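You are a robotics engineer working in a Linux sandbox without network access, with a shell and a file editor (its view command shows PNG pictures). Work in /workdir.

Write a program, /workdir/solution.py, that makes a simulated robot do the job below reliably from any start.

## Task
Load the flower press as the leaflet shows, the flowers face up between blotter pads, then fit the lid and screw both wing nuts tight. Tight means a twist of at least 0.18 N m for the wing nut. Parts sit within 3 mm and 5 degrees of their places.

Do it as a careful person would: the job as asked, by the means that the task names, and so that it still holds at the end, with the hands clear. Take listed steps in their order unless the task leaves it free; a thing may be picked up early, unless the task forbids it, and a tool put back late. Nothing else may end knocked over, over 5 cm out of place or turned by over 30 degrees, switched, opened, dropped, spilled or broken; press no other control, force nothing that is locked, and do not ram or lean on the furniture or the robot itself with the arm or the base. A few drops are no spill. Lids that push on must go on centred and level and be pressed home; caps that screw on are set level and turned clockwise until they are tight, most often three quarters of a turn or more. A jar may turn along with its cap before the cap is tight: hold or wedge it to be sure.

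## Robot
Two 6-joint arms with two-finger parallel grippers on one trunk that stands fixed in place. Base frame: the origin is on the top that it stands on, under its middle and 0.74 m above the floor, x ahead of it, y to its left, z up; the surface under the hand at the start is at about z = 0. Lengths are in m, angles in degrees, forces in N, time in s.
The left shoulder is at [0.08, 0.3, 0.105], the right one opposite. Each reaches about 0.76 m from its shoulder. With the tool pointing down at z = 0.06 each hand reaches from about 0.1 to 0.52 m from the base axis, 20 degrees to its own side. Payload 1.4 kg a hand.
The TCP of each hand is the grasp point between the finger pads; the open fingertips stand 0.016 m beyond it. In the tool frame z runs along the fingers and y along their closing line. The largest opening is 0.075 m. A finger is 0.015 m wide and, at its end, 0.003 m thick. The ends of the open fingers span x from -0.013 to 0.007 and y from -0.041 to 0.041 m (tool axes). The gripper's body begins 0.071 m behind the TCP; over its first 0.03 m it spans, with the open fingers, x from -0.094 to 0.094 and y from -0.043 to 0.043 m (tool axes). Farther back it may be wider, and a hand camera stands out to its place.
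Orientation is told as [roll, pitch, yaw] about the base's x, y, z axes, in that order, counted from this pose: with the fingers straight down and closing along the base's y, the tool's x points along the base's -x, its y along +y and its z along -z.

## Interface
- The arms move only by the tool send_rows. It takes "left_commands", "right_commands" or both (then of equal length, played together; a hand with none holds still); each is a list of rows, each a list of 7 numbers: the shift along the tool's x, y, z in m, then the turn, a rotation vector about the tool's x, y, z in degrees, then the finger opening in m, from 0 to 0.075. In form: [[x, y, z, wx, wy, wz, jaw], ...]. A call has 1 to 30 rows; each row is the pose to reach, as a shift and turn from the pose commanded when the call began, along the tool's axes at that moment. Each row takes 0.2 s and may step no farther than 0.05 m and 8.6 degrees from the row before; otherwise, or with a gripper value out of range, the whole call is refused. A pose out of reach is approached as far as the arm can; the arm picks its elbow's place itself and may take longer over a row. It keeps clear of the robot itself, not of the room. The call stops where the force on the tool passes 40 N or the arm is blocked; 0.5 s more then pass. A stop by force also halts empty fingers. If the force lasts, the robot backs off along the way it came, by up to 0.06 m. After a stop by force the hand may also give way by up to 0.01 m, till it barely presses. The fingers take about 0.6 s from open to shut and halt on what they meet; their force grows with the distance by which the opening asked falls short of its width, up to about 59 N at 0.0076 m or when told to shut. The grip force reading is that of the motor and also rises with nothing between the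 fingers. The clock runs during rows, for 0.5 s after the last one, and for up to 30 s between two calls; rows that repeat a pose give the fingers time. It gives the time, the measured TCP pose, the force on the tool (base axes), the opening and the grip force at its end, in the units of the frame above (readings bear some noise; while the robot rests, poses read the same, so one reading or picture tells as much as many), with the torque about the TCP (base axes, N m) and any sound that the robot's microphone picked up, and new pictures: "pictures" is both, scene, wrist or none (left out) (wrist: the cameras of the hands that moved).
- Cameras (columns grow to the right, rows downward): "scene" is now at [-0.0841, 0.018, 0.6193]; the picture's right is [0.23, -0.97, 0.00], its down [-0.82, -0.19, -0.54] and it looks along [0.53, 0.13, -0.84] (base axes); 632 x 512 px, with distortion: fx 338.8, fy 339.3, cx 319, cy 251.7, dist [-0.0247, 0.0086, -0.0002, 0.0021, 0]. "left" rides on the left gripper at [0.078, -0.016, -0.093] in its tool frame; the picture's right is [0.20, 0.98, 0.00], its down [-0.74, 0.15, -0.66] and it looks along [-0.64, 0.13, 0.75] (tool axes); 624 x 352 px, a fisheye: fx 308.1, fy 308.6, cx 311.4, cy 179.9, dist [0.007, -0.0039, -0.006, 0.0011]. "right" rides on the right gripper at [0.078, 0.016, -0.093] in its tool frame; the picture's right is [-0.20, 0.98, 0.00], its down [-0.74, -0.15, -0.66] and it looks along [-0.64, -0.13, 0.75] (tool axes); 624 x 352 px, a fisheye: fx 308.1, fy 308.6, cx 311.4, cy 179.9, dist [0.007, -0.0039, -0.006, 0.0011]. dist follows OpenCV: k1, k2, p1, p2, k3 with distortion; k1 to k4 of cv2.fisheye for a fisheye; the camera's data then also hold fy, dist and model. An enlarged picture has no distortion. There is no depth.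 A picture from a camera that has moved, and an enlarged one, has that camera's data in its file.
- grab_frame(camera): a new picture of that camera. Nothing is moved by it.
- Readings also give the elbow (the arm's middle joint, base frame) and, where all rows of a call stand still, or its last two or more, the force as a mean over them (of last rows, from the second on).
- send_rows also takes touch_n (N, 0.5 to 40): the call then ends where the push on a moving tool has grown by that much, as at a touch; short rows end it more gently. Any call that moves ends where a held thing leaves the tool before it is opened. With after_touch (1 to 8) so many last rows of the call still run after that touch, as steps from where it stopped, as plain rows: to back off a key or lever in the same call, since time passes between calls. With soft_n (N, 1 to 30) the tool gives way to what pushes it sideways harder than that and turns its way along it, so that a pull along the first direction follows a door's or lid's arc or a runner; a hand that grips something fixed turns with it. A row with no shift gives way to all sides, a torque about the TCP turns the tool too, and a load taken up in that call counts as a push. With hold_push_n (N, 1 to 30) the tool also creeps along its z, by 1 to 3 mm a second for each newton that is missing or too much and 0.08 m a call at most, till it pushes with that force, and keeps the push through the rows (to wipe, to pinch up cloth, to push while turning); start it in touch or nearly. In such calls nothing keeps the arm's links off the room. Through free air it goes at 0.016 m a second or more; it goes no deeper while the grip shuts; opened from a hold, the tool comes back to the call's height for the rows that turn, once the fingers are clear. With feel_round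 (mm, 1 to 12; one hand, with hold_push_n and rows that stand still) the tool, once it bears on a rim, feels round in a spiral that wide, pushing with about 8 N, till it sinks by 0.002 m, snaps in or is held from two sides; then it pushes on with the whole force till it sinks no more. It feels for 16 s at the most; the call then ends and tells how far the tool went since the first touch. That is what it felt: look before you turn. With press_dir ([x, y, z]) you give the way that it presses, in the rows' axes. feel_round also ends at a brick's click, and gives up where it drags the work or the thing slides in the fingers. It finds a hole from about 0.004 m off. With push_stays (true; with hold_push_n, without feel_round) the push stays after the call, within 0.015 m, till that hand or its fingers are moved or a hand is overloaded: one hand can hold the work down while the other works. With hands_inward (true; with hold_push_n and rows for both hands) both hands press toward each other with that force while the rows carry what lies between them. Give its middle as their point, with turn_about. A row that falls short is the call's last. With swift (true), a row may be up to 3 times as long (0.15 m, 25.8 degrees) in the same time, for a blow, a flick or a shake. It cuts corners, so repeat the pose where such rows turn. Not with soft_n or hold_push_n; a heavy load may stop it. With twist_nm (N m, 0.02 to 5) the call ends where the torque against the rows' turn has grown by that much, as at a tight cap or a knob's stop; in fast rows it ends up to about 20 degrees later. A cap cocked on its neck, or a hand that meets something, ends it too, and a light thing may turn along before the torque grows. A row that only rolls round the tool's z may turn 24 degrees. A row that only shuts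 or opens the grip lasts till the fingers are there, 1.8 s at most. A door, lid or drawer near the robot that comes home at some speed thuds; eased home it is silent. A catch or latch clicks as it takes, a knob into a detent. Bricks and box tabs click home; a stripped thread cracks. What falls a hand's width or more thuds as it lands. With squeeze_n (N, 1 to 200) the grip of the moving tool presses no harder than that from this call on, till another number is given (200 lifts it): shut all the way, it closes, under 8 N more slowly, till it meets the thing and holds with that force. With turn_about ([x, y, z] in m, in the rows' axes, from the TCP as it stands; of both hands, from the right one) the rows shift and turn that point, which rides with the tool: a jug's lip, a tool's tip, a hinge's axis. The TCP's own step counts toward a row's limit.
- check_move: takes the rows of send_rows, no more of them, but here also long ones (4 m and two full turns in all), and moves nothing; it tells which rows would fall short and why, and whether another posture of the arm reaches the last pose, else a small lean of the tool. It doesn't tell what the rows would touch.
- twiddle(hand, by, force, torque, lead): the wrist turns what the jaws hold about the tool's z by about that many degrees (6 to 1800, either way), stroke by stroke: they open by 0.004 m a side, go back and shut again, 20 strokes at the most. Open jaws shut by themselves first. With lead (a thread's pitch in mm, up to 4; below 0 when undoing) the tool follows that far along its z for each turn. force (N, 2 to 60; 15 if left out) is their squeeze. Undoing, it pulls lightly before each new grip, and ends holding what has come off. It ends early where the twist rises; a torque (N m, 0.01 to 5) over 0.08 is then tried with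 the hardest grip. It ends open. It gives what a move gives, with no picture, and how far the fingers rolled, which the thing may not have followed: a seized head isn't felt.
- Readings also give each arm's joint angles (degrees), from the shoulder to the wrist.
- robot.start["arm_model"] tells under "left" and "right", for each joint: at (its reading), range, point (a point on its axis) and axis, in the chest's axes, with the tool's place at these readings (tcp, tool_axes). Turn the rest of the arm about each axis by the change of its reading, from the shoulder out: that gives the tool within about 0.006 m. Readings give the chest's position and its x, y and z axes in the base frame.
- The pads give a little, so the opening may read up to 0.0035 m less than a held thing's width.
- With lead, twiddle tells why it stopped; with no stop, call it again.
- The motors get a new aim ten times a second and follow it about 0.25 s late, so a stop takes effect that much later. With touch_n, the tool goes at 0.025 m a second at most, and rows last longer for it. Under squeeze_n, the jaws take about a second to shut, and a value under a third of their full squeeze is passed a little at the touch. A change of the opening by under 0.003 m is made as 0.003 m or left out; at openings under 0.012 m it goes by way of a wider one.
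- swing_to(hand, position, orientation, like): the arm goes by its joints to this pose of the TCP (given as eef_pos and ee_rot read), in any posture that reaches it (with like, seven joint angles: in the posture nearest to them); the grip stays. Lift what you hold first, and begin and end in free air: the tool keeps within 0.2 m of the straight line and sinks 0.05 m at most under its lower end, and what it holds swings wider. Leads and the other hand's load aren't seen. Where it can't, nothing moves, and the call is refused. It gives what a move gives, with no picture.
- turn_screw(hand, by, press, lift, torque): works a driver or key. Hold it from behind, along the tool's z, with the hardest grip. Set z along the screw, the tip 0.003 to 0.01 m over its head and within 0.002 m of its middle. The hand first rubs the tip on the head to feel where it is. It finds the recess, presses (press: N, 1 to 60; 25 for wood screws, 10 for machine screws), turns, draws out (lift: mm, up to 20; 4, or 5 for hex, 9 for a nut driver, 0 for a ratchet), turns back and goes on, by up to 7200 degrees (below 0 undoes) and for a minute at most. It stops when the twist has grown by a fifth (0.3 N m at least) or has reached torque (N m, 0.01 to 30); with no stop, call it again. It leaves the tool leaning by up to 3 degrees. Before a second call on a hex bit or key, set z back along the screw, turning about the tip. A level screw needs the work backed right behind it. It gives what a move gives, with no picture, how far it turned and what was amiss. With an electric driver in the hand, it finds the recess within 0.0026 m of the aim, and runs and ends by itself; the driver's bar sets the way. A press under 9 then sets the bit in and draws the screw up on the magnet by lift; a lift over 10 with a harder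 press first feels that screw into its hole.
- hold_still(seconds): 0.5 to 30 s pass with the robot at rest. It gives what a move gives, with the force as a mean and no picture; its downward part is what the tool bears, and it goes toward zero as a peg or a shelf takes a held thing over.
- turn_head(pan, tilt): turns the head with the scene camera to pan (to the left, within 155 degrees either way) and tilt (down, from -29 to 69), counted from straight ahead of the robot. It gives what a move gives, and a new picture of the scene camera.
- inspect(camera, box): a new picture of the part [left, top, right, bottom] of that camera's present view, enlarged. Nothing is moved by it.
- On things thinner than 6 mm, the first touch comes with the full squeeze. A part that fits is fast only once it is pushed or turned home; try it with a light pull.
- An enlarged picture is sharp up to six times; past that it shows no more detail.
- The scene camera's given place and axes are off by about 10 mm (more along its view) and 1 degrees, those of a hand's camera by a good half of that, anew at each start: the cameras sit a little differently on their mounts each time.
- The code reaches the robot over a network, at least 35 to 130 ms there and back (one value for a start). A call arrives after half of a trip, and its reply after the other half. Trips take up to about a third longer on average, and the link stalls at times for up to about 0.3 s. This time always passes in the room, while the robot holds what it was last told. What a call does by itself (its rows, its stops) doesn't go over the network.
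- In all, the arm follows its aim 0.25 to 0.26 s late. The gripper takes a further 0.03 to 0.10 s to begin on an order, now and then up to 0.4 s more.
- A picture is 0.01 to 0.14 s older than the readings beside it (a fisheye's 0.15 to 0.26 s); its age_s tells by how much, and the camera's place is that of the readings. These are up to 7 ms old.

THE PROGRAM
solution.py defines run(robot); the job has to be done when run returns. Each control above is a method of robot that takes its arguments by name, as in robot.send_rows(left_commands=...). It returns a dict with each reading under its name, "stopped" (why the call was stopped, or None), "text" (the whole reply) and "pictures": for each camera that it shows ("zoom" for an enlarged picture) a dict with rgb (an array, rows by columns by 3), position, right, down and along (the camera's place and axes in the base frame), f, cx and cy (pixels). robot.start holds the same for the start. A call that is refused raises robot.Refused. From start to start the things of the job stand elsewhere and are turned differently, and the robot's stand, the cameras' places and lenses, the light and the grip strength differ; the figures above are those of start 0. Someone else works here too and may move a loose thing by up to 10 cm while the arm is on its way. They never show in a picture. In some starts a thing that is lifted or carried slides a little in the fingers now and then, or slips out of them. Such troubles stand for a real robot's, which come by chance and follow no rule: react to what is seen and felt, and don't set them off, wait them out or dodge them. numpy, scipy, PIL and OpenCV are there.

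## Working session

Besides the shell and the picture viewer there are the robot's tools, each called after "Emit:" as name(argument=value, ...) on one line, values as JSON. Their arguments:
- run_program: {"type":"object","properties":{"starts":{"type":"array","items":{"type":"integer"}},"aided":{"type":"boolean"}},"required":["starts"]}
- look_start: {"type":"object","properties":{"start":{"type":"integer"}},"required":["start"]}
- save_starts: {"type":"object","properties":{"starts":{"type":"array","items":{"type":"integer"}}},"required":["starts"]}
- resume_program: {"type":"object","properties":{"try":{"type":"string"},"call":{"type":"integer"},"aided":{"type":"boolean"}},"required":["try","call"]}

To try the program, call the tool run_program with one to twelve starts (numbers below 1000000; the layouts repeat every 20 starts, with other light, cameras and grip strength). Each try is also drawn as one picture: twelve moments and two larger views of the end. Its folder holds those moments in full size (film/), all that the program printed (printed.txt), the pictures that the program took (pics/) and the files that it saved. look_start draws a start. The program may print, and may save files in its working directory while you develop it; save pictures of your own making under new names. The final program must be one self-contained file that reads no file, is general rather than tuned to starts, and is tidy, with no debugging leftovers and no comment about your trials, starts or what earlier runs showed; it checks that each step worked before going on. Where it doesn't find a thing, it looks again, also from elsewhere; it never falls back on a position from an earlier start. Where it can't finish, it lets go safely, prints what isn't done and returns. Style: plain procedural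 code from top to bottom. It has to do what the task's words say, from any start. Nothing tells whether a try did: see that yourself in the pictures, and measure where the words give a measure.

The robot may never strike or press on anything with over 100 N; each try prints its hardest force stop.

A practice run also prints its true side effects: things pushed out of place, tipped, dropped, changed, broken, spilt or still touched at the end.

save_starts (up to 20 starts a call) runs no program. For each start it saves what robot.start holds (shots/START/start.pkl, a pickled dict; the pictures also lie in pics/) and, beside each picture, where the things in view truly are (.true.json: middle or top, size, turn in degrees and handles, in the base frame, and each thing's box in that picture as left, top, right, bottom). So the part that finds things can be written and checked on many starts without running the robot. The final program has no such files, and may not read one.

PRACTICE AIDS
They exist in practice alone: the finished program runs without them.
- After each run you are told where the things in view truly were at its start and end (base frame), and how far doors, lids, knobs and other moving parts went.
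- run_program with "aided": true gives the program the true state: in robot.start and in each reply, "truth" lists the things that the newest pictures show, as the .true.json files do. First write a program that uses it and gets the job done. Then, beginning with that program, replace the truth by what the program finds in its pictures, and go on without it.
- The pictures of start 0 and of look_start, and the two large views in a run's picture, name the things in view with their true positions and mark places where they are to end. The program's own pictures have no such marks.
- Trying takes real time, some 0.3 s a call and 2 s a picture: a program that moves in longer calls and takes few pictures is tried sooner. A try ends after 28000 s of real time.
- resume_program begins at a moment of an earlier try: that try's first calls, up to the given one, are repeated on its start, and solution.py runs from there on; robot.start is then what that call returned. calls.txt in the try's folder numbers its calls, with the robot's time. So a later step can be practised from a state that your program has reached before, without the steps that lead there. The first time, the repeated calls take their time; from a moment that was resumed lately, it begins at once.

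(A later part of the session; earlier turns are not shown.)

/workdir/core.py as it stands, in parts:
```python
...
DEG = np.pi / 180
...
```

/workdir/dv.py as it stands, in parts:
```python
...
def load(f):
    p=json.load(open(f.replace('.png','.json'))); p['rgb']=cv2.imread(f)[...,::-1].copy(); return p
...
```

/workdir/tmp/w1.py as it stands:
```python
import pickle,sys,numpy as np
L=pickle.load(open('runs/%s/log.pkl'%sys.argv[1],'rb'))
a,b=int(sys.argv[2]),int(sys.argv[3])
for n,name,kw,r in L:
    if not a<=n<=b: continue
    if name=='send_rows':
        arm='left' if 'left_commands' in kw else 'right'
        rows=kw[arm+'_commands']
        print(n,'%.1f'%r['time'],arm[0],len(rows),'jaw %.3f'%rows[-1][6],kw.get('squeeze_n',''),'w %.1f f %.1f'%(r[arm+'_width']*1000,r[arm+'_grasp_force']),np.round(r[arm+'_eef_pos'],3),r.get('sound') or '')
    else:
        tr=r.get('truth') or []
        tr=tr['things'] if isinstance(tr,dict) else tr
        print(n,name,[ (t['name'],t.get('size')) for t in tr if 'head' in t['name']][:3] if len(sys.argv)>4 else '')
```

Emit:
run_program(starts=[20,21,22,24,25,27,28,29], aided=true)

```text
start 20: the program ran to its end; ended at 651 s after 276 calls; force stops 0; side effects: none; picture: runs/039_start20/film.png
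truly, at the start (base frame, m): press base middle [0.327, 0.12, 0.052], turned -90.0 degrees; blotter pad middle [0.191, 0.36, 0.019], turned -90.0 degrees; yellow chrysanthemum head middle [0.218, -0.026, 0.013], turned 138.0 degrees; yellow chrysanthemum head middle [0.493, -0.238, 0.008], turned -89.0 degrees; yellow chrysanthemum head middle [0.149, 0.006, 0.011], turned -134.0 degrees; blotter pad middle [0.275, 0.36, 0.019], turned -90.0 degrees; purple aster head middle [0.377, -0.24, 0.009], turned 158.0 degrees; purple aster head middle [0.335, -0.025, 0.013], turned -74.0 degrees; purple aster head middle [0.478, -0.151, 0.013], turned -167.0 degrees; blotter pad middle [0.359, 0.36, 0.019], turned -90.0 degrees; pink daisy head middle [0.385, -0.174, 0.013], turned -83.0 degrees; pink daisy head middle [0.322, -0.117, 0.013], turned 149.0 degrees; pink daisy head middle [0.418, -0.074, 0.013], turned 89.0 degrees; blotter pad middle [0.443, 0.36, 0.019], turned -90.0 degrees; press lid middle [0.439, 0.12, 0.014], turned -90.0 degrees; wing nut middle [0.219, 0.153, 0.017], turned -133.0 degrees
truly, at the end (base frame, m): press base middle [0.327, 0.12, 0.052], turned -90.0 degrees; blotter pad middle [0.191, 0.36, 0.019], turned -90.0 degrees; blotter pad middle [0.275, 0.36, 0.019], turned -90.0 degrees; purple aster head middle [0.328, 0.121, 0.049], turned 118.0 degrees; purple aster head middle [0.328, 0.168, 0.049], turned -19.0 degrees; purple aster head middle [0.327, 0.072, 0.049], turned -81.0 degrees; blotter pad middle [0.328, 0.121, 0.042], turned -90.0 degrees; pink daisy head middle [0.385, -0.174, 0.013], turned -83.0 degrees; pink daisy head middle [0.322, -0.117, 0.013], turned 149.0 degrees; pink daisy head middle [0.418, -0.074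, 0.013], turned 89.0 degrees; blotter pad middle [0.327, 0.12, 0.027], turned -90.0 degrees; press lid middle [0.439, 0.12, 0.014], turned -90.0 degrees; wing nut middle [0.219, 0.153, 0.017], turned -133.0 degrees; wing nut middle [0.217, 0.07, 0.017], turned -70.0 degrees; yellow t-shirt middle [0.279, -0.373, 0.032], its own corners (two of the hem, then the upper outer ends) [[0.275, -0.294, 0.001], [0.283, -0.366, 0.001], [0.181, -0.422, 0.001], [0.356, -0.318, 0.001]], the middle of its top edge [0.257, -0.457, 0.005], 20% lying open; press board middle [0.317, 0.12, 0.008], turned -90.0 degrees

start 21: the program ran to its end; ended at 615 s after 264 calls; force stops 0; side effects: none; picture: runs/039_start21/film.png
truly, at the start (base frame, m): press base middle [0.327, 0.12, 0.052], turned -90.0 degrees; blotter pad middle [0.191, 0.36, 0.019], turned -90.0 degrees; yellow chrysanthemum head middle [0.171, -0.018, 0.013], turned 105.0 degrees; yellow chrysanthemum head middle [0.351, -0.228, 0.013], turned -131.0 degrees; yellow chrysanthemum head middle [0.461, -0.218, 0.013], turned -117.0 degrees; blotter pad middle [0.275, 0.36, 0.019], turned -90.0 degrees; purple aster head middle [0.237, -0.085, 0.013], turned 79.0 degrees; purple aster head middle [0.317, -0.045, 0.013], turned 8.0 degrees; purple aster head middle [0.489, -0.131, 0.01], turned 128.0 degrees; blotter pad middle [0.359, 0.36, 0.019], turned -90.0 degrees; pink daisy head middle [0.245, -0.239, 0.009], turned -63.0 degrees; pink daisy head middle [0.42, -0.13, 0.013], turned -77.0 degrees; pink daisy head middle [0.444, -0.057, 0.013], turned -151.0 degrees; blotter pad middle [0.443, 0.36, 0.019], turned -90.0 degrees; press lid middle [0.439, 0.12, 0.014], turned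 -90.0 degrees; wing nut middle [0.217, 0.17, 0.017], turned -110.0 degrees
truly, at the end (base frame, m): press base middle [0.327, 0.12, 0.052], turned -90.0 degrees; blotter pad middle [0.191, 0.36, 0.019], turned -90.0 degrees; blotter pad middle [0.275, 0.36, 0.019], turned -90.0 degrees; purple aster head middle [0.328, 0.169, 0.049], turned 55.0 degrees; purple aster head middle [0.327, 0.073, 0.049], turned -33.0 degrees; purple aster head middle [0.328, 0.122, 0.049], turned 177.0 degrees; blotter pad middle [0.328, 0.121, 0.042], turned -90.0 degrees; pink daisy head middle [0.245, -0.239, 0.009], turned -63.0 degrees; pink daisy head middle [0.42, -0.13, 0.013], turned -77.0 degrees; pink daisy head middle [0.444, -0.057, 0.013], turned -151.0 degrees; blotter pad middle [0.328, 0.119, 0.027], turned -90.0 degrees; press lid middle [0.439, 0.12, 0.014], turned -90.0 degrees; wing nut middle [0.217, 0.17, 0.017], turned -110.0 degrees; wing nut middle [0.217, 0.07, 0.017], turned -70.0 degrees; yellow t-shirt middle [0.279, -0.373, 0.032], its own corners (two of the hem, then the upper outer ends) [[0.275, -0.294, 0.001], [0.283, -0.366, 0.001], [0.181, -0.422, 0.001], [0.356, -0.318, 0.001]], the middle of its top edge [0.257, -0.457, 0.005], 20% lying open; press board middle [0.317, 0.12, 0.008], turned -90.0 degrees

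start 22: the program ran to its end; ended at 593 s after 250 calls; force stops 0; side effects: none; picture: runs/039_start22/film.png
truly, at the start (base frame, m): press base middle [0.327, 0.17, 0.052], turned -90.0 degrees; blotter pad middle [0.191, 0.41, 0.019], turned -90.0 degrees; yellow chrysanthemum head middle [0.225, 0.047, 0.013], turned -100.0 degrees; yellow chrysanthemum head middle [0.356, -0.056, 0.013], turned 83.0 degrees; yellow chrysanthemum head middle [0.48, -0.184, 0.011], turned -98.0 degrees; blotter pad middle [0.275, 0.41, 0.019], turned -90.0 degrees; purple aster head middle [0.237, -0.063, 0.013], turned -39.0 degrees; purple aster head middle [0.317, 0.005, 0.013], turned 8.0 degrees; purple aster head middle [0.478, -0.1, 0.013], turned -78.0 degrees; blotter pad middle [0.359, 0.41, 0.019], turned -90.0 degrees; pink daisy head middle [0.242, -0.135, 0.013], turned 102.0 degrees; pink daisy head middle [0.411, -0.093, 0.013], turned -173.0 degrees; pink daisy head middle [0.448, -0.013, 0.013], turned 7.0 degrees; blotter pad middle [0.443, 0.41, 0.019], turned -90.0 degrees; press lid middle [0.439, 0.17, 0.014], turned -90.0 degrees; wing nut middle [0.217, 0.238, 0.017], turned -114.0 degrees
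truly, at the end (base frame, m): press base middle [0.327, 0.17, 0.052], turned -90.0 degrees; blotter pad middle [0.191, 0.41, 0.019], turned -90.0 degrees; yellow chrysanthemum head middle [0.326, 0.219, 0.034], turned -136.0 degrees; yellow chrysanthemum head middle [0.325, 0.122, 0.034], turned 152.0 degrees; blotter pad middle [0.275, 0.41, 0.019], turned -90.0 degrees; purple aster head middle [0.327, 0.122, 0.049], turned -67.0 degrees; purple aster head middle [0.327, 0.217, 0.049], turned -35.0 degrees; purple aster head middle [0.327, 0.171, 0.049], turned -3.0 degrees; blotter pad middle [0.328, 0.169, 0.042], turned -90.0 degrees; pink daisy head middle [0.242, -0.135, 0.013], turned 102.0 degrees; pink daisy head middle [0.411, -0.093, 0.013], turned -173.0 degrees; pink daisy head middle [0.448, -0.013, 0.013], turned 7.0 degrees; blotter pad middle [0.326, 0.171, 0.027], turned -90.0 degrees; press lid middle [0.439, 0.17, 0.014], turned -90.0 degrees; wing nut middle [0.217, 0.238, 0.017], turned -114.0 degrees; wing nut middle [0.217, 0.12, 0.017], turned -70.0 degrees

start 24: the program ran to its end; ended at 1103 s after 440 calls; force stops 0; side effects: none; picture: runs/039_start24/film.png
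truly, at the start (base frame, m): press base middle [0.327, 0.12, 0.052], turned -90.0 degrees; blotter pad middle [0.191, 0.36, 0.019], turned -90.0 degrees; yellow chrysanthemum head middle [0.233, 0.011, 0.013], turned 111.0 degrees; yellow chrysanthemum head middle [0.483, -0.236, 0.01], turned 53.0 degrees; yellow chrysanthemum head middle [0.222, -0.244, 0.008], turned 94.0 degrees; blotter pad middle [0.275, 0.36, 0.019], turned -90.0 degrees; purple aster head middle [0.382, -0.122, 0.013], turned -84.0 degrees; purple aster head middle [0.331, -0.051, 0.013], turned 22.0 degrees; purple aster head middle [0.462, -0.129, 0.013], turned -89.0 degrees; blotter pad middle [0.359, 0.36, 0.019], turned -90.0 degrees; pink daisy head middle [0.406, -0.199, 0.013], turned 93.0 degrees; pink daisy head middle [0.159, -0.02, 0.013], turned -77.0 degrees; pink daisy head middle [0.402, -0.049, 0.013], turned -164.0 degrees; blotter pad middle [0.443, 0.36, 0.019], turned -90.0 degrees; press lid middle [0.424, 0.115, 0.014], turned 83.0 degrees; wing nut middle [0.217, 0.17, 0.017], turned -110.0 degrees
truly, at the end (base frame, m): press base middle [0.327, 0.12, 0.052], turned -90.0 degrees; blotter pad middle [0.191, 0.36, 0.019], turned -90.0 degrees; yellow chrysanthemum head middle [0.327, 0.168, 0.034], turned 71.0 degrees; blotter pad middle [0.275, 0.36, 0.019], turned -90.0 degrees; purple aster head middle [0.328, 0.073, 0.049], turned -116.0 degrees; purple aster head middle [0.327, 0.169, 0.049], turned -16.0 degrees; purple aster head middle [0.462, -0.127, 0.013], turned -85.0 degrees; blotter pad middle [0.327, 0.12, 0.042], turned -90.0 degrees; pink daisy head middle [0.406, -0.199, 0.013], turned 93.0 degrees; pink daisy head middle [0.159, -0.02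, 0.013], turned -77.0 degrees; pink daisy head middle [0.402, -0.049, 0.013], turned -164.0 degrees; blotter pad middle [0.327, 0.12, 0.027], turned -90.0 degrees; press lid middle [0.424, 0.115, 0.014], turned 83.0 degrees; wing nut middle [0.217, 0.17, 0.017], turned -110.0 degrees; wing nut middle [0.229, 0.075, 0.017], turned -59.0 degrees; yellow t-shirt middle [0.279, -0.373, 0.032], its own corners (two of the hem, then the upper outer ends) [[0.275, -0.294, 0.001], [0.283, -0.366, 0.001], [0.181, -0.422, 0.001], [0.356, -0.318, 0.001]], the middle of its top edge [0.257, -0.457, 0.005], 20% lying open
5, in add_flowers
    changed = fetch_flower(find_thing(colour), empty[0])
                           ~~~~~~~~~~^^^^^^^^
  File "solution.py", line 1273, in find_thing
    raise Trouble("no %s was found" % (kind if kind == "nut" else kind + " flower"))
<run_path>.Trouble: no purple flower was found

start 25: the program ran to its end; ended at 643 s after 276 calls; force stops 0; side effects: none; picture: runs/039_start25/film.png
truly, at the start (base frame, m): press base middle [0.327, 0.12, 0.052], turned -90.0 degrees; blotter pad middle [0.191, 0.36, 0.019], turned -90.0 degrees; yellow chrysanthemum head middle [0.207, -0.013, 0.013], turned 153.0 degrees; yellow chrysanthemum head middle [0.315, -0.228, 0.013], turned 42.0 degrees; yellow chrysanthemum head middle [0.407, -0.121, 0.013], turned -86.0 degrees; blotter pad middle [0.275, 0.36, 0.019], turned -90.0 degrees; purple aster head middle [0.226, -0.082, 0.013], turned -26.0 degrees; purple aster head middle [0.341, -0.021, 0.013], turned -173.0 degrees; purple aster head middle [0.441, -0.186, 0.013], turned 156.0 degrees; blotter pad middle [0.359, 0.36, 0.019], turned -90.0 degrees; pink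 daisy head middle [0.243, -0.155, 0.013], turned -173.0 degrees; pink daisy head middle [0.293, -0.095, 0.013], turned 102.0 degrees; pink daisy head middle [0.402, -0.049, 0.013], turned -164.0 degrees; blotter pad middle [0.443, 0.36, 0.019], turned -90.0 degrees; press lid middle [0.439, 0.12, 0.014], turned -90.0 degrees; wing nut middle [0.231, 0.183, 0.017], turned -154.0 degrees
truly, at the end (base frame, m): press base middle [0.327, 0.12, 0.052], turned -90.0 degrees; blotter pad middle [0.191, 0.36, 0.019], turned -90.0 degrees; yellow chrysanthemum head middle [0.327, 0.168, 0.034], turned 117.0 degrees; yellow chrysanthemum head middle [0.327, 0.12, 0.034], turned -69.0 degrees; blotter pad middle [0.275, 0.36, 0.019], turned -90.0 degrees; purple aster head middle [0.327, 0.168, 0.049], turned -35.0 degrees; purple aster head middle [0.326, 0.072, 0.049], turned -126.0 degrees; purple aster head middle [0.326, 0.121, 0.049], turned 161.0 degrees; blotter pad middle [0.326, 0.12, 0.042], turned -90.0 degrees; pink daisy head middle [0.243, -0.155, 0.013], turned -173.0 degrees; pink daisy head middle [0.293, -0.095, 0.013], turned 102.0 degrees; pink daisy head middle [0.402, -0.049, 0.013], turned -164.0 degrees; blotter pad middle [0.326, 0.12, 0.027], turned -90.0 degrees; press lid middle [0.439, 0.12, 0.014], turned -90.0 degrees; wing nut middle [0.231, 0.183, 0.017], turned -154.0 degrees; wing nut middle [0.22, 0.129, 0.017], turned -67.0 degrees

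start 27: the program ran to its end; ended at 686 s after 295 calls; force stops 0; side effects: none; picture: runs/039_start27/film.png
truly, at the start (base frame, m): press base middle [0.335, 0.102, 0.052], turned -91.0 degrees; blotter pad middle [0.191, 0.36, 0.019], turned -90.0 degrees; yellow chrysanthemum head middle [0.163, 0.003, 0.013], turned 13.0 degrees; yellow chrysanthemum head middle [0.293, -0.242, 0.009], turned -174.0 degrees; yellow chrysanthemum head middle [0.457, -0.132, 0.013], turned 89.0 degrees; blotter pad middle [0.275, 0.36, 0.019], turned -90.0 degrees; purple aster head middle [0.358, -0.241, 0.009], turned 91.0 degrees; purple aster head middle [0.317, -0.045, 0.013], turned 8.0 degrees; purple aster head middle [0.473, -0.189, 0.013], turned 156.0 degrees; blotter pad middle [0.359, 0.36, 0.019], turned -90.0 degrees; pink daisy head middle [0.255, -0.053, 0.013], turned -22.0 degrees; pink daisy head middle [0.289, -0.118, 0.013], turned -136.0 degrees; pink daisy head middle [0.448, -0.058, 0.013], turned -28.0 degrees; blotter pad middle [0.443, 0.36, 0.019], turned -90.0 degrees; press lid middle [0.439, 0.12, 0.014], turned -90.0 degrees; wing nut middle [0.204, 0.154, 0.017], turned 84.0 degrees
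truly, at the end (base frame, m): press base middle [0.335, 0.102, 0.052], turned -91.0 degrees; blotter pad middle [0.191, 0.36, 0.019], turned -90.0 degrees; yellow chrysanthemum head middle [0.336, 0.15, 0.034], turned -21.0 degrees; yellow chrysanthemum head middle [0.335, 0.102, 0.034], turned 34.0 degrees; blotter pad middle [0.275, 0.36, 0.019], turned -90.0 degrees; purple aster head middle [0.335, 0.055, 0.049], turned 37.0 degrees; purple aster head middle [0.335, 0.151, 0.049], turned -101.0 degrees; purple aster head middle [0.335, 0.104, 0.049], turned -141.0 degrees; blotter pad middle [0.335, 0.103, 0.042], turned -91.0 degrees; pink daisy head middle [0.255, -0.053, 0.013], turned -22.0 degrees; pink daisy head middle [0.289, -0.118, 0.013], turned -136.0 degrees; pink daisy head middle [0.448, -0.058, 0.013], turned -27.0 degrees; blotter pad middle [0.335, 0.102, 0.027], turned -91.0 degrees; press lid middle [0.439, 0.12, 0.014], turned -90.0 degrees; wing nut middle [0.204, 0.154, 0.017], turned 84.0 degrees; wing nut middle [0.22, 0.05, 0.017], turned 5.0 degrees

start 28: the program ran to its end; ended at 632 s after 255 calls; force stops 0; side effects: none; picture: runs/039_start28/film.png
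truly, at the start (base frame, m): press base middle [0.327, 0.12, 0.052], turned -90.0 degrees; blotter pad middle [0.191, 0.36, 0.019], turned -90.0 degrees; yellow chrysanthemum head middle [0.257, -0.024, 0.013], turned -18.0 degrees; yellow chrysanthemum head middle [0.491, -0.204, 0.009], turned -90.0 degrees; yellow chrysanthemum head middle [0.407, -0.121, 0.013], turned -86.0 degrees; blotter pad middle [0.275, 0.36, 0.019], turned -90.0 degrees; purple aster head middle [0.478, -0.141, 0.013], turned -85.0 degrees; purple aster head middle [0.317, -0.045, 0.013], turned 8.0 degrees; purple aster head middle [0.403, -0.241, 0.009], turned 8.0 degrees; blotter pad middle [0.359, 0.36, 0.019], turned -90.0 degrees; pink daisy head middle [0.375, -0.183, 0.013], turned -76.0 degrees; pink daisy head middle [0.322, -0.117, 0.013], turned 149.0 degrees; pink daisy head middle [0.402, -0.049, 0.013], turned -164.0 degrees; blotter pad middle [0.443, 0.36, 0.019], turned -90.0 degrees; press lid middle [0.439, 0.12, 0.014], turned -90.0 degrees; wing nut middle [0.217, 0.17, 0.017], turned -110.0 degrees
truly, at the end (base frame, m): press base middle [0.327, 0.12, 0.052], turned -90.0 degrees; blotter pad middle [0.191, 0.36, 0.019], turned -90.0 degrees; yellow chrysanthemum head middle [0.326, 0.169, 0.034], turned -49.0 degrees; yellow chrysanthemum head middle [0.327, 0.072, 0.034], turned -159.0 degrees; blotter pad middle [0.275, 0.36, 0.019], turned -90.0 degrees; purple aster head middle [0.327, 0.073, 0.049], turned 89.0 degrees; purple aster head middle [0.327, 0.169, 0.049], turned -63.0 degrees; purple aster head middle [0.327, 0.12, 0.049], turned -126.0 degrees; blotter pad middle [0.327, 0.12, 0.042], turned -90.0 degrees; pink daisy head middle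 [0.375, -0.183, 0.013], turned -76.0 degrees; pink daisy head middle [0.322, -0.117, 0.013], turned 149.0 degrees; pink daisy head middle [0.402, -0.049, 0.013], turned -164.0 degrees; blotter pad middle [0.326, 0.122, 0.027], turned -90.0 degrees; press lid middle [0.439, 0.12, 0.014], turned -90.0 degrees; wing nut middle [0.217, 0.17, 0.017], turned -110.0 degrees; wing nut middle [0.216, 0.061, 0.017], turned -148.0 degrees

start 29: the program ran to its end; ended at 722 s after 297 calls; force stops 0; side effects: none; picture: runs/039_start29/film.png
truly, at the start (base frame, m): press base middle [0.327, 0.12, 0.052], turned -90.0 degrees; blotter pad middle [0.191, 0.36, 0.019], turned -90.0 degrees; yellow chrysanthemum head middle [0.174, -0.027, 0.013], turned 129.0 degrees; yellow chrysanthemum head middle [0.322, -0.236, 0.01], turned -54.0 degrees; yellow chrysanthemum head middle [0.49, -0.181, 0.01], turned -122.0 degrees; blotter pad middle [0.275, 0.36, 0.019], turned -90.0 degrees; purple aster head middle [0.237, -0.113, 0.013], turned -39.0 degrees; purple aster head middle [0.337, -0.042, 0.013], turned 154.0 degrees; purple aster head middle [0.392, -0.239, 0.009], turned -180.0 degrees; blotter pad middle [0.359, 0.36, 0.019], turned -90.0 degrees; pink daisy head middle [0.212, -0.183, 0.013], turned -173.0 degrees; pink daisy head middle [0.353, -0.111, 0.013], turned -175.0 degrees; pink daisy head middle [0.45, -0.054, 0.013], turned 172.0 degrees; blotter pad middle [0.443, 0.36, 0.019], turned -90.0 degrees; press lid middle [0.439, 0.12, 0.014], turned -90.0 degrees; wing nut middle [0.217, 0.17, 0.017], turned -110.0 degrees
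truly, at the end (base frame, m): press base middle [0.324, 0.12, 0.052], turned -90.0 degrees; blotter pad middle [0.191, 0.36, 0.019], turned -90.0 degrees; yellow chrysanthemum head middle [0.324, 0.121, 0.034], turned -102.0 degrees; blotter pad middle [0.275, 0.36, 0.019], turned -90.0 degrees; purple aster head middle [0.324, 0.073, 0.049], turned -8.0 degrees; purple aster head middle [0.324, 0.169, 0.049], turned 92.0 degrees; purple aster head middle [0.325, 0.12, 0.049], turned 108.0 degrees; blotter pad middle [0.325, 0.12, 0.042], turned -90.0 degrees; pink daisy head middle [0.212, -0.183, 0.013], turned -173.0 degrees; pink daisy head middle [0.353, -0.111, 0.013], turned -175.0 degrees; pink daisy head middle [0.45, -0.054, 0.013], turned 173.0 degrees; blotter pad middle [0.323, 0.122, 0.027], turned -90.0 degrees; press lid middle [0.439, 0.12, 0.014], turned -90.0 degrees; wing nut middle [0.217, 0.17, 0.017], turned -110.0 degrees; wing nut middle [0.217, 0.07, 0.017], turned -70.0 degrees; yellow t-shirt middle [0.279, -0.373, 0.032], its own corners (two of the hem, then the upper outer ends) [[0.275, -0.294, 0.001], [0.283, -0.366, 0.001], [0.181, -0.422, 0.001], [0.356, -0.318, 0.001]], the middle of its top edge [0.257, -0.457, 0.005], 20% lying open
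```

```bash
cd /workdir; grep -H "MISHAP" runs/039*/dbg.txt | cut -c10-130; echo; grep -v "glide" runs/039_start24/dbg.txt | awk -F'[][ ]+' '$2>=195 && $2<=330' | cut -c1-140 | grep -v "press\|\] pad\|laid" | head -70
```

```text
start20/dbg.txt:[84 256s] MISHAP the flower has slipped
start21/dbg.txt:[235 614s] MISHAP the flower has slipped
start24/dbg.txt:[151 422s] MISHAP the hand has met something
start24/dbg.txt:[180 497s] MISHAP the hand has met something
start24/dbg.txt:[272 717s] MISHAP the hand has met something
start24/dbg.txt:[283 748s] MISHAP the hand has met something
start24/dbg.txt:[355 916s] MISHAP the hand has met something
start24/dbg.txt:[366 941s] MISHAP the hand has met something
start24/dbg.txt:[385 985s] MISHAP the flower has slipped
start24/dbg.txt:[405 1031s] MISHAP the hand has met something
start24/dbg.txt:[418 1062s] MISHAP the hand has met something
start29/dbg.txt:[259 688s] MISHAP the flower is no longer where it was

[196 539s] see yellow 0.97 0.90 False True [-1.18 -2.01 -0.16] [198.82  -8.01   8.34] tilt 1
[199 545s] !! call 199 send_rows stopped in row 2 (left hand): the held thing left the tool; the commanded pose is now the measured one
[199 545s] width 0.0351 0.6
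[200 546s] width 0.0351 0.9
[200 547s] low way 2
[202 554s] in hand 0.98 0.64 False True [ 0.55  0.39  0.13 -0.55  0.09 -0.  ]
[209 570s] CHECKPOINT yellow_209
[209 570s] grip cost 0.4 [1.6  0.01 9.01] tilt 7 yaw -89
[211 574s] take pad 0.91 150 [-0.59  0.5   1.02 -0.26 -0.12  0.05]
[211 574s] grip cost 0.4 [ 1.56 -0.01  9.02] tilt 7 yaw -89
[215 581s] width 0.0551 23.3
[217 588s] held pad 0.91 143 1 [ 1.26 -1.1  -0.1  -0.03  0.09 -0.12]
[243 651s] first [ 0.16 -1.01  0.19 -1.02  0.47 -0.07]
[244 652s] held pad 0.88 139 1 [ 0.03 -0.12 -0.12 -0.04 -0.14 -0.01]
[245 657s] down [ 0.76 -0.28 -1.17 -0.97  0.61  0.08]
[249 663s] on top pad 0.98 174 [-0.42  0.4   1.66 -0.14  0.06 -0.09]
[249 663s] CHECKPOINT pad21
[252 666s] flower purple [ 0.32  -0.044  0.013] 1.00 left [0.0, 0.8] 8
[254 671s] see purple 0.97 0.98 False True [ 0.34 -0.32  0.18] [320.34 -44.32   8.68] tilt 2
[257 677s] width 0.0351 0.7
[258 678s] width 0.0351 0.9
[260 687s] in hand 0.98 0.94 False True [0.34 0.38 0.23 0.37 1.08 0.  ]
[267 702s] flower purple [ 0.37  -0.112  0.013] 1.00 right [1.5, 0.8] 7
[270 712s] see purple 0.98 0.94 False True [ 1.52 -1.66  0.83] [ 371.52 -113.66    9.33] tilt 1
[272 717s] MISHAP the hand has met something
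[278 731s] flower purple [ 0.45  -0.12   0.013] 0.98 right [1.8, 0.9] 7
[281 742s] see purple 0.99 0.88 False True [ 2.6   1.07 -1.16] [ 452.6  -118.93    7.34] tilt 3
[283 748s] MISHAP the hand has met something
[291 766s] flower purple [ 0.37  -0.114  0.013] 1.00 left [1.5, 1.2] 7
[294 775s] see purple 0.97 0.92 False True [-0.49 -0.13  1.17] [ 369.51 -114.13    9.67] tilt 1
[299 785s] !! call 299 send_rows stopped in row 2 (left hand): the held thing left the tool; the commanded pose is now the measured one
[299 785s] width 0.0351 1.0
[300 787s] width 0.0351 1.4
[300 787s] unload at [0.2038 0.002  0.008 ] cost 1.9 of 10
[300 787s] low way 0
[302 795s] in hand 0.98 0.97 False True [ 1.   -1.05 -0.42 -1.48  0.95  0.  ]
[306 803s] flower purple [0.2038 0.002  0.0125] 1.00 left [0.0, 0.8] 7
[308 806s] see purple 0.98 0.98 False True [-2.12 -0.05  0.55] [201.65   1.96   8.55] tilt 1
[312 813s] !! call 312 send_rows stopped in row 2 (left hand): the held thing left the tool; the commanded pose is now the measured one
[312 813s] width 0.0354 1.1
[313 815s] width 0.0354 0.8
[313 815s] low way 1
[315 821s] in hand 0.99 0.97 False True [ 0.37 -0.57 -0.04 -0.24  1.52 -0.  ]
[327 852s] flower purple [0.3142 0.0815 0.0505] 1.00 left [0.1] 7
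[329 856s] see purple 0.97 0.92 False True [-0.31 -0.04 -0.06] [313.85  81.42  45.96] tilt 1
```

```bash
cd /workdir; grep -B3 -h "MISHAP" runs/039_start24/dbg.txt | cut -c1-150; grep "misfit" runs/039*/dbg.txt runs/035_start24/dbg.txt| cut -c6-120; python3 tmp/w1.py 039_start24 268 274;  for s in 20 21; do grep -B5 -h "MISHAP" runs/039_start$s/dbg.txt | cut -c1-150; done
```

```text
[149 416s] see yellow 0.98 0.94 False True [ 1.45  0.56 -0.47] [ 474.51 -224.59    8.  ] tilt 24
[150 419s]    glide [ 0.74 -0.09  6.84  6.69  0.64  0.49] [-8.46 -0.67 -4.56 -0.21  1.23  0.31]
[151 422s]    glide [0.   0.   1.43 0.   0.   0.  ] [-11.61  -0.92  -3.88  -0.22   1.43   0.35]
[151 422s] MISHAP the hand has met something
--
[175 479s] unload at [0.2038 0.002  0.008 ] cost 1.1 of 10
[178 489s] in hand 0.98 0.97 False True [ 0.73  1.61  0.13 -0.28 -4.96  0.  ]
[180 497s]    glide [ 0.2   3.01 -0.31  2.03  0.85  0.89] [  1.08  -1.81 -10.41  -1.76   0.58  -0.65]
[180 497s] MISHAP the hand has met something
--
[270 712s] see purple 0.98 0.94 False True [ 1.52 -1.66  0.83] [ 371.52 -113.66    9.33] tilt 1
[271 715s]    glide [0.52 2.94 3.92 6.84 0.6  1.5 ] [ 2.17  2.87 -7.69 -0.24  0.16 -0.4 ]
[272 717s]    glide [0.16 0.81 0.4  1.49 0.   0.56] [ 1.46  1.67 -4.74 -0.43  0.47 -0.  ]
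[272 717s] MISHAP the hand has met something
--
[281 742s] see purple 0.99 0.88 False True [ 2.6   1.07 -1.16] [ 452.6  -118.93    7.34] tilt 3
[282 746s]    glide [0.65 2.25 5.54 6.66 0.54 1.02] [-0.37 -0.13 -7.62 -0.54  0.45 -0.31]
[283 748s]    glide [0.   0.77 0.4  0.64 0.   0.24] [ 2.08  1.42 -4.76 -0.22 -0.03 -0.25]
[283 748s] MISHAP the hand has met something
--
[351 904s] flower purple [ 0.45  -0.12   0.013] 0.98 left [1.8, 1.6] 6
[354 912s] see purple 0.98 0.98 False True [ 0.51 -2.08  2.5 ] [ 450.51 -122.08   11.  ] tilt 1
[355 916s]    glide [0.69 2.46 4.79 5.14 0.66 1.  ] [ -2.23   3.75 -10.64   0.95   0.96   0.42]
[355 916s] MISHAP the hand has met something
--
[364 936s] see purple 0.97 0.88 False True [ 2.19 -0.01  0.26] [ 452.19 -120.01    8.76] tilt 2
[365 939s]    glide [0.75 1.57 4.15 6.2  0.35 1.16] [-3.61 -0.11 -7.27 -0.54  0.73 -0.01]
[366 941s]    glide [0.18 0.69 0.45 0.   0.   0.17] [-4.37 -0.47 -8.06 -0.61  0.89  0.09]
[366 941s] MISHAP the hand has met something
--
[382 976s] width 0.0332 0.0
[382 976s] unload at [0.2038 0.002  0.008 ] cost 1.1 of 10
[385 985s] in hand 0.00 0.00 False False [0. 0. 0. 0. 0. 0.]
[385 985s] MISHAP the flower has slipped
--
[403 1023s] see purple 0.97 0.90 False True [-2.81  0.96  2.97] [ 450.44 -119.85   11.06] tilt 1
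[404 1029s]    glide [0.68 0.93 8.09 7.9  0.49 0.61] [ 3.31 -3.93  0.81 -1.09 -0.92 -0.04]
[405 1031s]    glide [0.   0.08 0.   1.21 0.   0.08] [-1.05  1.33 -6.73  0.21  0.19 -0.04]
[405 1031s] MISHAP the hand has met something
--
[416 1057s] see purple 0.98 0.92 False True [ 2.01 -1.   -0.41] [ 452.01 -119.      8.09] tilt 1
[417 1061s]    glide [0.38 0.34 5.31 6.59 0.68 0.81] [-1.45 -0.66 -1.55 -0.31  0.15 -0.12]
[418 1062s]    glide [0.   0.09 0.23 0.   0.06 0.4 ] [-6.24 -2.85 -6.83 -0.72  1.3   0.33]
[418 1062s] MISHAP the hand has met something
039_start20/dbg.txt:[44 156s] misfit [2.5 2.6 2.6 2.9 5.5 8.5] median 1.5
039_start21/dbg.txt:[42 157s] misfit [2.6 2.8 2.9 2.9 3.4 5.1] median 1.5
039_start22/dbg.txt:[42 154s] misfit [3.3 3.3 3.3 7.1 9.  9.3] median 2.0
039_start24/dbg.txt:[42 160s] misfit [3.1 3.4 3.4 4.  4.9 9.1] median 1.8
039_start25/dbg.txt:[43 167s] misfit [2.6 2.8 3.  3.1 3.7 4.8] median 1.6
039_start27/dbg.txt:[42 158s] misfit [3.2 3.3 3.3 3.4 5.1 5.5] median 1.9
039_start28/dbg.txt:[44 157s] misfit [3.4 3.4 3.7 4.  4.  5.2] median 1.6
039_start29/dbg.txt:[44 163s] misfit [2.7 2.7 2.9 3.3 3.6 8.3] median 1.7
035_start24/dbg.txt:[42 162s] misfit [3.2 3.2 3.3 4.1 4.2 5.7] median 1.8
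268 664.1 l 27 jaw 0.075  w 75.1 f 0.1 [0.171 0.516 0.128] 
269 668.9 r 20 jaw 0.054  w 54.3 f 0.0 [ 0.382 -0.122  0.065] 
270 inspect 
271 673.9 r 18 jaw 0.054  w 54.3 f 0.1 [ 0.383 -0.119  0.036] 
272 676.9 r 11 jaw 0.054  w 54.3 f 0.1 [ 0.384 -0.118  0.033] 
273 679.8 r 11 jaw 0.054  w 54.3 f 0.3 [ 0.386 -0.122  0.135] 
274 682.9 r 12 jaw 0.054  w 54.3 f 0.0 [ 0.366 -0.408  0.2  ] 
[81 248s] !! call 81 send_rows stopped in row 1 (left hand): the held thing left the tool; the commanded pose is now the measured one
[81 248s] width 0.0352 2.3
[82 250s] width 0.0356 0.1
[82 250s] low way 0
[84 256s] in hand 0.00 0.00 False False [0. 0. 0. 0. 0. 0.]
[84 256s] MISHAP the flower has slipped
[232 602s] width 0.0354 0.2
[233 605s] width 0.0354 0.4
[233 605s] unload at [0.1965 0.0028 0.008 ] cost 2.0 of 10
[233 605s] low way 0
[235 614s] in hand 0.00 0.00 False False [0. 0. 0. 0. 0. 0.]
[235 614s] MISHAP the flower has slipped
```

```bash
cd /workdir; cat > tmp/lg.py <<'E'
from dv import *
for d in sys.argv[1:]:
    C=sorted((pickle.load(open(f,'rb')) for f in glob.glob('runs/%s/ck_*.pkl'%d)),key=lambda c:c[0])
    print(d)
    for n,st in C[:5]:
        print(n,*[(a.lag/DEG).round(1).tolist() for a in st['arms']])
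E
python3 tmp/lg.py 039_start24 035_start24 039_start20 | tr -d ',' ; grep -v glide runs/039_start24/dbg.txt | awk -F'[][ ]+' '$2>=95 && $2<=183' | cut -c1-130 | grep -v "press\|\] pad\|laid"; grep  "glide" runs/039_start24/dbg.txt | awk -F'[][ ]+' '$2>=95 && $2<=183' | cut -c1-130 | head -40
```

```text
039_start24
42 [[-0.6 -1.6 -1.2 -1.6 -0.9 -1.1] [0.8 1.3 1.2 1.0 1.1 1.1]] [[-0.6 -1.6 -1.2 -1.1 -0.9 -1.1] [0.6 1.6 0.7 1.0 1.0 0.8]]
65 [[-0.6 -1.6 -1.2 -1.4 -0.9 -1.1] [0.6 1.2 1.0 1.0 1.1 0.9]] [[-0.6 -1.6 -1.2 -1.1 -0.9 -1.1] [0.6 1.6 0.7 1.0 1.0 0.8]]
209 [[-0.6 -1.6 -1.2 -1.4 -0.9 -1.1] [0.5 1.3 1.0 1.0 1.3 0.9]] [[-0.6 -1.6 -1.2 -1.0 -0.9 -1.1] [1.1 -0.4 2.6 1.0 1.0 0.9]]
249 [[-0.6 -1.6 -1.2 -1.1 -0.9 -1.1] [0.6 1.4 0.7 1.0 1.3 1.0]] [[-0.6 -1.6 -1.2 -1.0 -0.9 -1.1] [1.1 -0.4 2.6 1.0 1.0 0.9]]
035_start24
42 [[-0.6 -1.6 -1.2 -1.4 -0.9 -1.1] [0.8 1.3 1.0 1.0 1.2 1.1]] [[-0.6 -1.6 -1.2 -1.1 -0.9 -1.1] [0.6 1.5 0.6 1.0 1.0 0.8]]
71 [[-0.6 -1.6 -1.2 -1.3 -0.9 -1.1] [0.5 1.1 0.9 1.0 1.2 0.9]] [[-0.6 -1.6 -1.2 -1.1 -0.9 -1.1] [0.6 1.5 0.6 1.0 1.0 0.8]]
179 [[-0.6 -1.6 -1.2 -1.0 -0.9 -1.1] [0.3 1.5 0.6 1.0 1.0 0.9]] [[-0.6 -1.6 -1.2 -1.3 -0.9 -1.1] [0.6 1.4 0.8 1.0 0.9 0.9]]
201 [[-0.6 -1.6 -1.2 -1.1 -0.9 -1.1] [0.4 1.3 0.8 1.0 1.3 0.9]] [[-0.6 -1.6 -1.2 -1.3 -0.9 -1.1] [0.6 1.4 0.8 1.0 0.9 0.9]]
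275 [[-0.6 -1.6 -1.2 -1.1 -0.9 -1.1] [0.4 1.3 0.8 1.0 1.1 0.9]] [[-0.6 -1.6 -1.2 -0.9 -0.9 -1.1] [0.5 1.4 0.6 1.0 0.8 0.8]]
039_start20
44 [[-0.6 -1.6 -1.2 -0.9 -0.9 -1.1] [0.8 1.4 0.8 1.0 1.1 1.2]] [[-0.6 -1.6 -1.2 -1.2 -0.9 -1.1] [0.7 1.6 0.6 1.0 1.3 0.9]]
61 [[-0.6 -1.6 -1.2 -1.0 -0.9 -1.1] [0.6 1.3 0.7 1.0 1.2 1.0]] [[-0.6 -1.6 -1.2 -1.2 -0.9 -1.1] [0.7 1.6 0.6 1.0 1.3 0.9]]
156 [[-0.6 -1.6 -1.2 -0.8 -0.9 -1.1] [0.7 1.2 0.7 1.0 1.2 0.8]] [[-0.6 -1.6 -1.2 -1.3 -0.9 -1.1] [1.1 1.5 0.2 1.0 1.0 1.2]]
184 [[-0.6 -1.6 -1.2 -1.0 -0.9 -1.1] [0.6 1.3 0.7 1.0 1.1 0.9]] [[-0.6 -1.6 -1.2 -1.3 -0.9 -1.1] [1.1 1.5 0.2 1.0 1.0 1.2]]
274 [[-0.6 -1.6 -1.2 -1.1 -0.9 -1.1] [0.6 1.0 1.0 1.0 1.1 1.0]] [[-0.6 -1.6 -1.2 -1.5 -0.9 -1.1] [0.7 1.2 0.9 1.0 1.1 0.8]]
[95 284s] flower yellow [ 0.21  -0.236  0.013] 0.98 right [1.7, 0.9] 10
[98 294s] see yellow 0.97 0.96 False True [ 2.81  0.98 -0.71] [ 212.81 -235.02    7.79] tilt 17
[100 300s] see yellow 0.98 0.96 False True [ 0.88 -1.75 -0.64] [ 213.7  -236.78    7.15] tilt 18
[106 311s] width 0.0351 0.6
[107 312s] width 0.0351 0.6
[107 313s] unload at [0.2038 0.002  0.008 ] cost 1.1 of 10
[107 313s] low way 0
[109 319s] in hand 0.97 0.95 False True [-0.69 -0.85 -0.34 -2.62 -0.09  0.  ]
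[113 329s] flower yellow [0.2038 0.002  0.0125] 1.00 left [0.0, 0.8] 10
[117 338s] see yellow 0.97 1.00 False True [-1.7   0.74  0.27] [202.06   2.75   8.27] tilt 3
[120 346s] !! call 120 send_rows stopped in row 2 (left hand): the held thing left the tool; the commanded pose is now the measure
[120 346s] width 0.0351 1.1
[121 348s] width 0.0351 0.7
[121 348s] low way 2
[123 355s] in hand 0.98 1.00 False True [ 0.35 -0.96 -0.04 -0.29  1.78  0.  ]
[130 371s] flower yellow [0.3139 0.0805 0.0362] 1.00 left [0.1] 10
[132 375s] see yellow 0.96 0.86 False True [ 0.4   1.03 -0.07] [314.34  81.54  31.66] tilt 2
[134 379s] !! call 134 send_rows stopped in row 2 (left hand): the held thing left the tool; the commanded pose is now the measure
[134 379s] width 0.0351 0.6
[135 380s] width 0.0351 0.6
[135 380s] low way 0
[137 385s] in hand 0.98 1.00 False True [ 0.22 -0.79 -0.37  0.88  0.59 -0.  ]
[144 401s] flower yellow [ 0.47  -0.224  0.013] 0.90 right [None, 0.8] 9
[147 411s] see yellow 0.98 0.98 False True [ 3.06 -1.15 -0.03] [ 473.06 -225.15    8.47] tilt 23
[149 416s] see yellow 0.98 0.94 False True [ 1.45  0.56 -0.47] [ 474.51 -224.59    8.  ] tilt 24
[151 422s] MISHAP the hand has met something
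[159 441s] flower yellow [ 0.474 -0.224  0.013] 0.92 right [None, 1.3] 9
[161 446s] see yellow 0.97 0.94 False True [ 1.38 -2.17 -0.79] [ 475.38 -226.17    7.71] tilt 21
[163 450s] see yellow 0.98 0.96 False True [ 0.67 -0.12 -0.82] [ 476.05 -226.29    6.89] tilt 21
[174 477s] !! call 174 send_rows stopped in row 2 (right hand): the held thing left the tool; the commanded pose is now the measur
[174 477s] width 0.0351 0.0
[175 478s] width 0.0351 0.1
[175 479s] unload at [0.2038 0.002  0.008 ] cost 1.1 of 10
[178 489s] in hand 0.98 0.97 False True [ 0.73  1.61  0.13 -0.28 -4.96  0.  ]
[180 497s] MISHAP the hand has met something
[183 502s] in hand 0.98 0.94 False True [ 0.68  1.8  -0.11 -0.21 -5.49  0.  ]
[183 503s] unload at [0.2038 0.002  0.008 ] cost 1.2 of 10
[101 303s]    glide [0.88 1.34 5.54 7.71 0.91 1.44] [-1.22  2.14  1.4   0.24 -0.59  0.19]
[102 305s]    glide [1.04 0.   0.   0.   0.34 0.91] [-1.36  1.61  1.61  0.65 -0.28  0.17]
[103 307s]    glide [0.99 0.   0.   0.   0.49 1.36] [-1.31  1.56  1.21  1.06  0.04  0.64]
[104 308s]    glide [0.76 0.   0.   0.   0.23 0.97] [-0.97  0.65  1.13  1.2   0.11  0.73]
[105 310s]    glide [0.52 0.   0.   0.   0.31 0.95] [-0.52  0.25  0.79  1.56  0.41  1.4 ]
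[110 324s]    glide [0.66 1.24 2.23 3.76 0.84 0.85] [ 1.35  0.22 -0.77 -0.27 -0.19  0.1 ]
[118 342s]    glide [1.01 1.31 5.04 6.24 0.77 1.17] [ 1.41 -0.36 -1.75  0.03 -0.1  -0.02]
[119 343s]    glide [0.   0.19 0.1  0.4  0.34 0.  ] [ 0.18  0.05 -0.24 -0.07  0.3  -0.01]
[124 360s]    glide [0.48 0.32 3.34 3.63 0.72 0.93] [ 0.55  0.92 -1.95  0.14 -0.05  0.19]
[125 362s]    glide [0.   0.23 0.17 0.21 0.33 0.1 ] [-0.23  0.26 -1.48 -0.1   0.26 -0.23]
[126 363s]    glide [0.   0.16 0.12 0.11 0.   0.  ] [ 0.02 -0.02 -0.78 -0.1   0.26 -0.26]
[133 378s]    glide [0.42 1.45 5.21 6.63 0.6  0.89] [-0.91  0.6  -0.73  0.31  0.24  0.1 ]
[138 389s]    glide [0.8  0.15 4.06 4.24 0.95 1.17] [-0.13  1.42 -0.85  0.43 -0.12  0.01]
[139 391s]    glide [0.   0.06 0.18 0.   0.29 0.11] [-0.01  0.02 -0.45  0.01  0.08 -0.28]
[150 419s]    glide [ 0.74 -0.09  6.84  6.69  0.64  0.49] [-8.46 -0.67 -4.56 -0.21  1.23  0.31]
[151 422s]    glide [0.   0.   1.43 0.   0.   0.  ] [-11.61  -0.92  -3.88  -0.22   1.43   0.35]
[165 455s]    glide [ 0.84 -1.8   4.63  3.38  0.91  1.09] [-4.29 -1.47  8.68 -0.16 -0.68  0.05]
[167 460s]    glide [ 0.35 -2.11  3.73  2.87  0.63  0.76] [-1.48 -0.07  8.97  0.02 -1.32  0.3 ]
[169 466s]    glide [ 0.72 -2.09  3.56  2.75  0.85  0.84] [ 0.79 -0.43  8.85 -0.15 -1.72  0.11]
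[171 470s]    glide [ 0.59 -1.17  4.    2.77  0.75  0.77] [-2.37  0.66  4.99 -0.1  -0.44 -0.06]
[173 475s]    glide [ 0.77 -1.24  3.59  2.63  0.87  0.93] [-0.6  -0.14  6.6  -0.18 -0.79 -0.04]
[180 497s]    glide [ 0.2   3.01 -0.31  2.03  0.85  0.89] [  1.08  -1.81 -10.41  -1.76   0.58  -0.65]
```

```bash
cd /workdir; cat > tmp/w3.py <<'E'
import pickle,sys,numpy as np
L=pickle.load(open('runs/%s/log.pkl'%sys.argv[1],'rb'))
a,b=int(sys.argv[2]),int(sys.argv[3])
for n,name,kw,r in L:
    if not a<=n<=b: continue
    if name in('send_rows','swing_to'):
        arm=kw.get('hand') or ('left' if 'left_commands' in kw else 'right')
        print(n,name[:2],arm[0],len(kw.get(arm+'_commands',[])),np.round(r[arm+'_eef_pos'],3),r[arm+'_ee_rot'],r[arm+'_contact_force'],r[arm+'_joint angles'],[k[:40] for k in r if not k.startswith(('left_','right_','chest','head','time','stopped','truth'))] or '')
E
python3 tmp/w3.py 039_start24 98 105;  python3 tmp/w3.py 039_start24 145 173; grep -n "flower yellow" runs/035_start24/dbg.txt | cut -c1-100
```

```text
99 se r 27 [ 0.229 -0.242  0.055] [-3.0, 1.8, 81.0] [1.7, -0.7, -0.6] [32.8, -14.1, 0.0, 133.4, 59.7, 93.4, -48.2] ['right joints allow a turn about the tool']
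101 se r 19 [ 0.229 -0.244  0.026] [-3.7, 2.3, 80.2] [0.9, 0.7, -1.4] [32.9, -11.8, 0.0, 138.8, 51.8, 94.2, -47.5] ['right joints allow a turn about the tool']
102 se r 10 [ 0.229 -0.243  0.026] [-4.1, 2.6, 80.2] [-0.6, -1.6, 1.2] [33.5, -11.7, 0.0, 138.7, 51.8, 94.7, -46.9] ['right joints allow a turn about the tool']
103 se r 10 [ 0.229 -0.243  0.027] [-4.5, 2.9, 79.7] [-0.2, 0.5, 0.1] [33.9, -11.7, 0.0, 138.7, 51.8, 95.2, -46.0] ['right joints allow a turn about the tool']
104 se r 7 [ 0.229 -0.242  0.027] [-4.6, 3.0, 79.6] [-1.6, 0.0, 1.5] [34.3, -11.7, 0.0, 138.7, 51.8, 95.3, -45.5] ['right joints allow a turn about the tool']
105 se r 7 [ 0.228 -0.241  0.027] [-5.0, 3.2, 78.9] [-0.2, 0.3, 0.9] [34.8, -11.7, 0.0, 138.7, 51.8, 95.8, -44.3] ['right joints allow a turn about the tool']
145 se l 27 [0.172 0.517 0.13 ] [3.0, -4.0, 37.9] [0.7, 1.7, 0.4] [-58.2, -1.7, 0.0, 104.7, 72.2, 91.4, -20.3] ["left joints allow a turn about the tool'"]
146 se r 18 [ 0.486 -0.235  0.052] [-3.8, -1.2, 12.9] [-2.0, 0.4, -0.4] [10.4, 48.2, 0.0, 52.9, 77.6, 93.7, -2.5] ['right joints allow a turn about the tool']
148 se r 21 [ 0.487 -0.237  0.054] [1.6, -4.0, -77.4] [0.9, 1.2, 1.2] [4.1, 36.4, 0.0, 71.9, 69.5, 93.7, 81.3] ['right joints allow a turn about the tool']
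150 se r 17 [ 0.49  -0.233  0.029] [2.7, -4.7, -77.6] [-4.6, 0.7, -0.1] [4.8, 36.8, 0.0, 77.1, 62.8, 94.3, 82.2] ['right joints allow a turn about the tool']
151 se r 10 [ 0.493 -0.233  0.028] [2.9, -4.7, -77.7] [-6.1, 0.1, 0.1] [4.8, 37.3, 0.0, 76.4, 62.8, 94.3, 82.3] ['right joints allow a turn about the tool']
152 se r 11 [ 0.492 -0.241  0.122] [2.6, -4.7, -78.5] [-0.9, -0.5, -1.9] [3.6, 37.4, 0.0, 54.9, 84.5, 94.3, 81.9] ['right joints allow a turn about the tool']
153 se r 16 [ 0.37  -0.41   0.188] [-5.8, -16.1, -13.3] [1.1, -0.7, 0.0] [-16.5, 8.5, 0.0, 80.7, 74.5, 94.9, -3.2] ['right joints allow a turn about the tool']
154 se l 30 [0.303 0.182 0.128] [2.9, -3.4, -76.0] [-0.2, 2.1, 1.2] [32.2, 2.0, 0.0, 101.4, 72.2, 89.8, -43.7] ["left joints allow a turn about the tool'"]
155 se l 1 [0.303 0.183 0.129] [2.9, -3.4, -76.0] [0.7, -0.4, -0.1] [32.1, 1.9, 0.0, 101.3, 72.3, 89.7, -43.8] ["left joints allow a turn about the tool'"]
158 se l 27 [0.171 0.514 0.13 ] [2.9, -3.9, 37.8] [-0.9, -0.1, -0.1] [-58.0, -2.1, 0.0, 104.9, 72.5, 91.4, -20.2] ["left joints allow a turn about the tool'"]
160 se r 18 [ 0.49  -0.235  0.055] [-3.9, -1.9, 13.6] [-1.5, 0.6, -1.0] [10.3, 48.7, 0.0, 51.3, 77.9, 93.8, -3.2] ['right joints allow a turn about the tool']
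162 se r 17 [ 0.489 -0.236  0.044] [-1.2, -3.8, -47.1] [-5.2, 0.1, -3.0] [5.3, 43.7, 0.0, 62.1, 72.9, 93.8, 52.4] ['right joints allow a turn about the tool']
164 se r 10 [ 0.49  -0.239  0.032] [-0.9, -3.7, -47.0] [-2.3, 0.2, -1.8] [4.9, 43.8, 0.0, 64.8, 69.8, 93.4, 51.9] ['right joints allow a turn about the tool']
165 se r 16 [ 0.489 -0.234  0.015] [-1.4, -4.2, -47.3] [-5.6, 0.0, -0.4] [5.8, 44.4, 0.0, 67.5, 66.7, 94.2, 53.1] ['right joints allow a turn about the tool']
166 se r 14 [ 0.487 -0.236  0.026] [-1.6, -3.5, -46.8] [-2.2, 0.4, -2.9] [5.3, 44.1, 0.0, 65.7, 69.3, 93.7, 52.2] ['right joints allow a turn about the tool']
167 se r 14 [ 0.486 -0.235  0.014] [-2.0, -3.9, -47.5] [-6.5, -0.5, 1.4] [5.7, 44.3, 0.0, 67.7, 67.2, 94.3, 53.3] ['right joints allow a turn about the tool']
168 se r 13 [ 0.487 -0.238  0.025] [-1.5, -3.3, -47.1] [-2.7, 0.0, -2.7] [5.0, 44.1, 0.0, 65.8, 69.3, 93.5, 52.1] ['right joints allow a turn about the tool']
169 se r 14 [ 0.484 -0.235  0.014] [-2.2, -3.5, -47.3] [-9.3, -0.3, -0.6] [5.7, 44.3, 0.0, 67.9, 67.5, 94.1, 53.0] ['right joints allow a turn about the tool']
170 se r 13 [ 0.49  -0.237  0.033] [-0.5, -4.2, -47.1] [-5.2, -0.2, -2.6] [5.1, 43.2, 0.0, 65.3, 69.4, 93.6, 52.1] ['right joints allow a turn about the tool']
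171 se r 15 [ 0.487 -0.236  0.019] [-1.3, -4.4, -47.2] [-7.7, -0.5, -1.6] [5.6, 43.5, 0.0, 68.3, 66.7, 94.3, 52.8] ['right joints allow a turn about the tool']
172 se r 13 [ 0.489 -0.238  0.031] [-0.7, -3.9, -47.1] [-2.4, 0.4, -2.1] [5.0, 43.2, 0.0, 65.8, 69.0, 93.5, 52.0] ['right joints allow a turn about the tool']
173 se r 15 [ 0.486 -0.235  0.017] [-1.5, -4.1, -47.2] [-7.8, -0.2, -2.0] [5.7, 43.4, 0.0, 68.8, 66.5, 94.2, 52.9] ['right joints allow a turn about the tool']
28:[74 232s] flower yellow [0.22  0.018 0.013] 1.00 left [0.0, 0.8] 11
39:[87 264s] flower yellow [ 0.21  -0.234  0.013] 0.97 right [1.7, 0.9] 10
48:[100 301s] flower yellow [0.2034 0.0025 0.0125] 1.00 left [0.0, 0.8] 10
61:[115 342s] flower yellow [0.3168 0.0825 0.035 ] 1.00 left [0.1] 10
79:[135 392s] flower yellow [ 0.47  -0.224  0.013] 0.92 right [None, 0.8] 9
88:[150 434s] flower yellow [0.2034 0.0025 0.0125] 1.00 left [0.0, 0.8] 10
```

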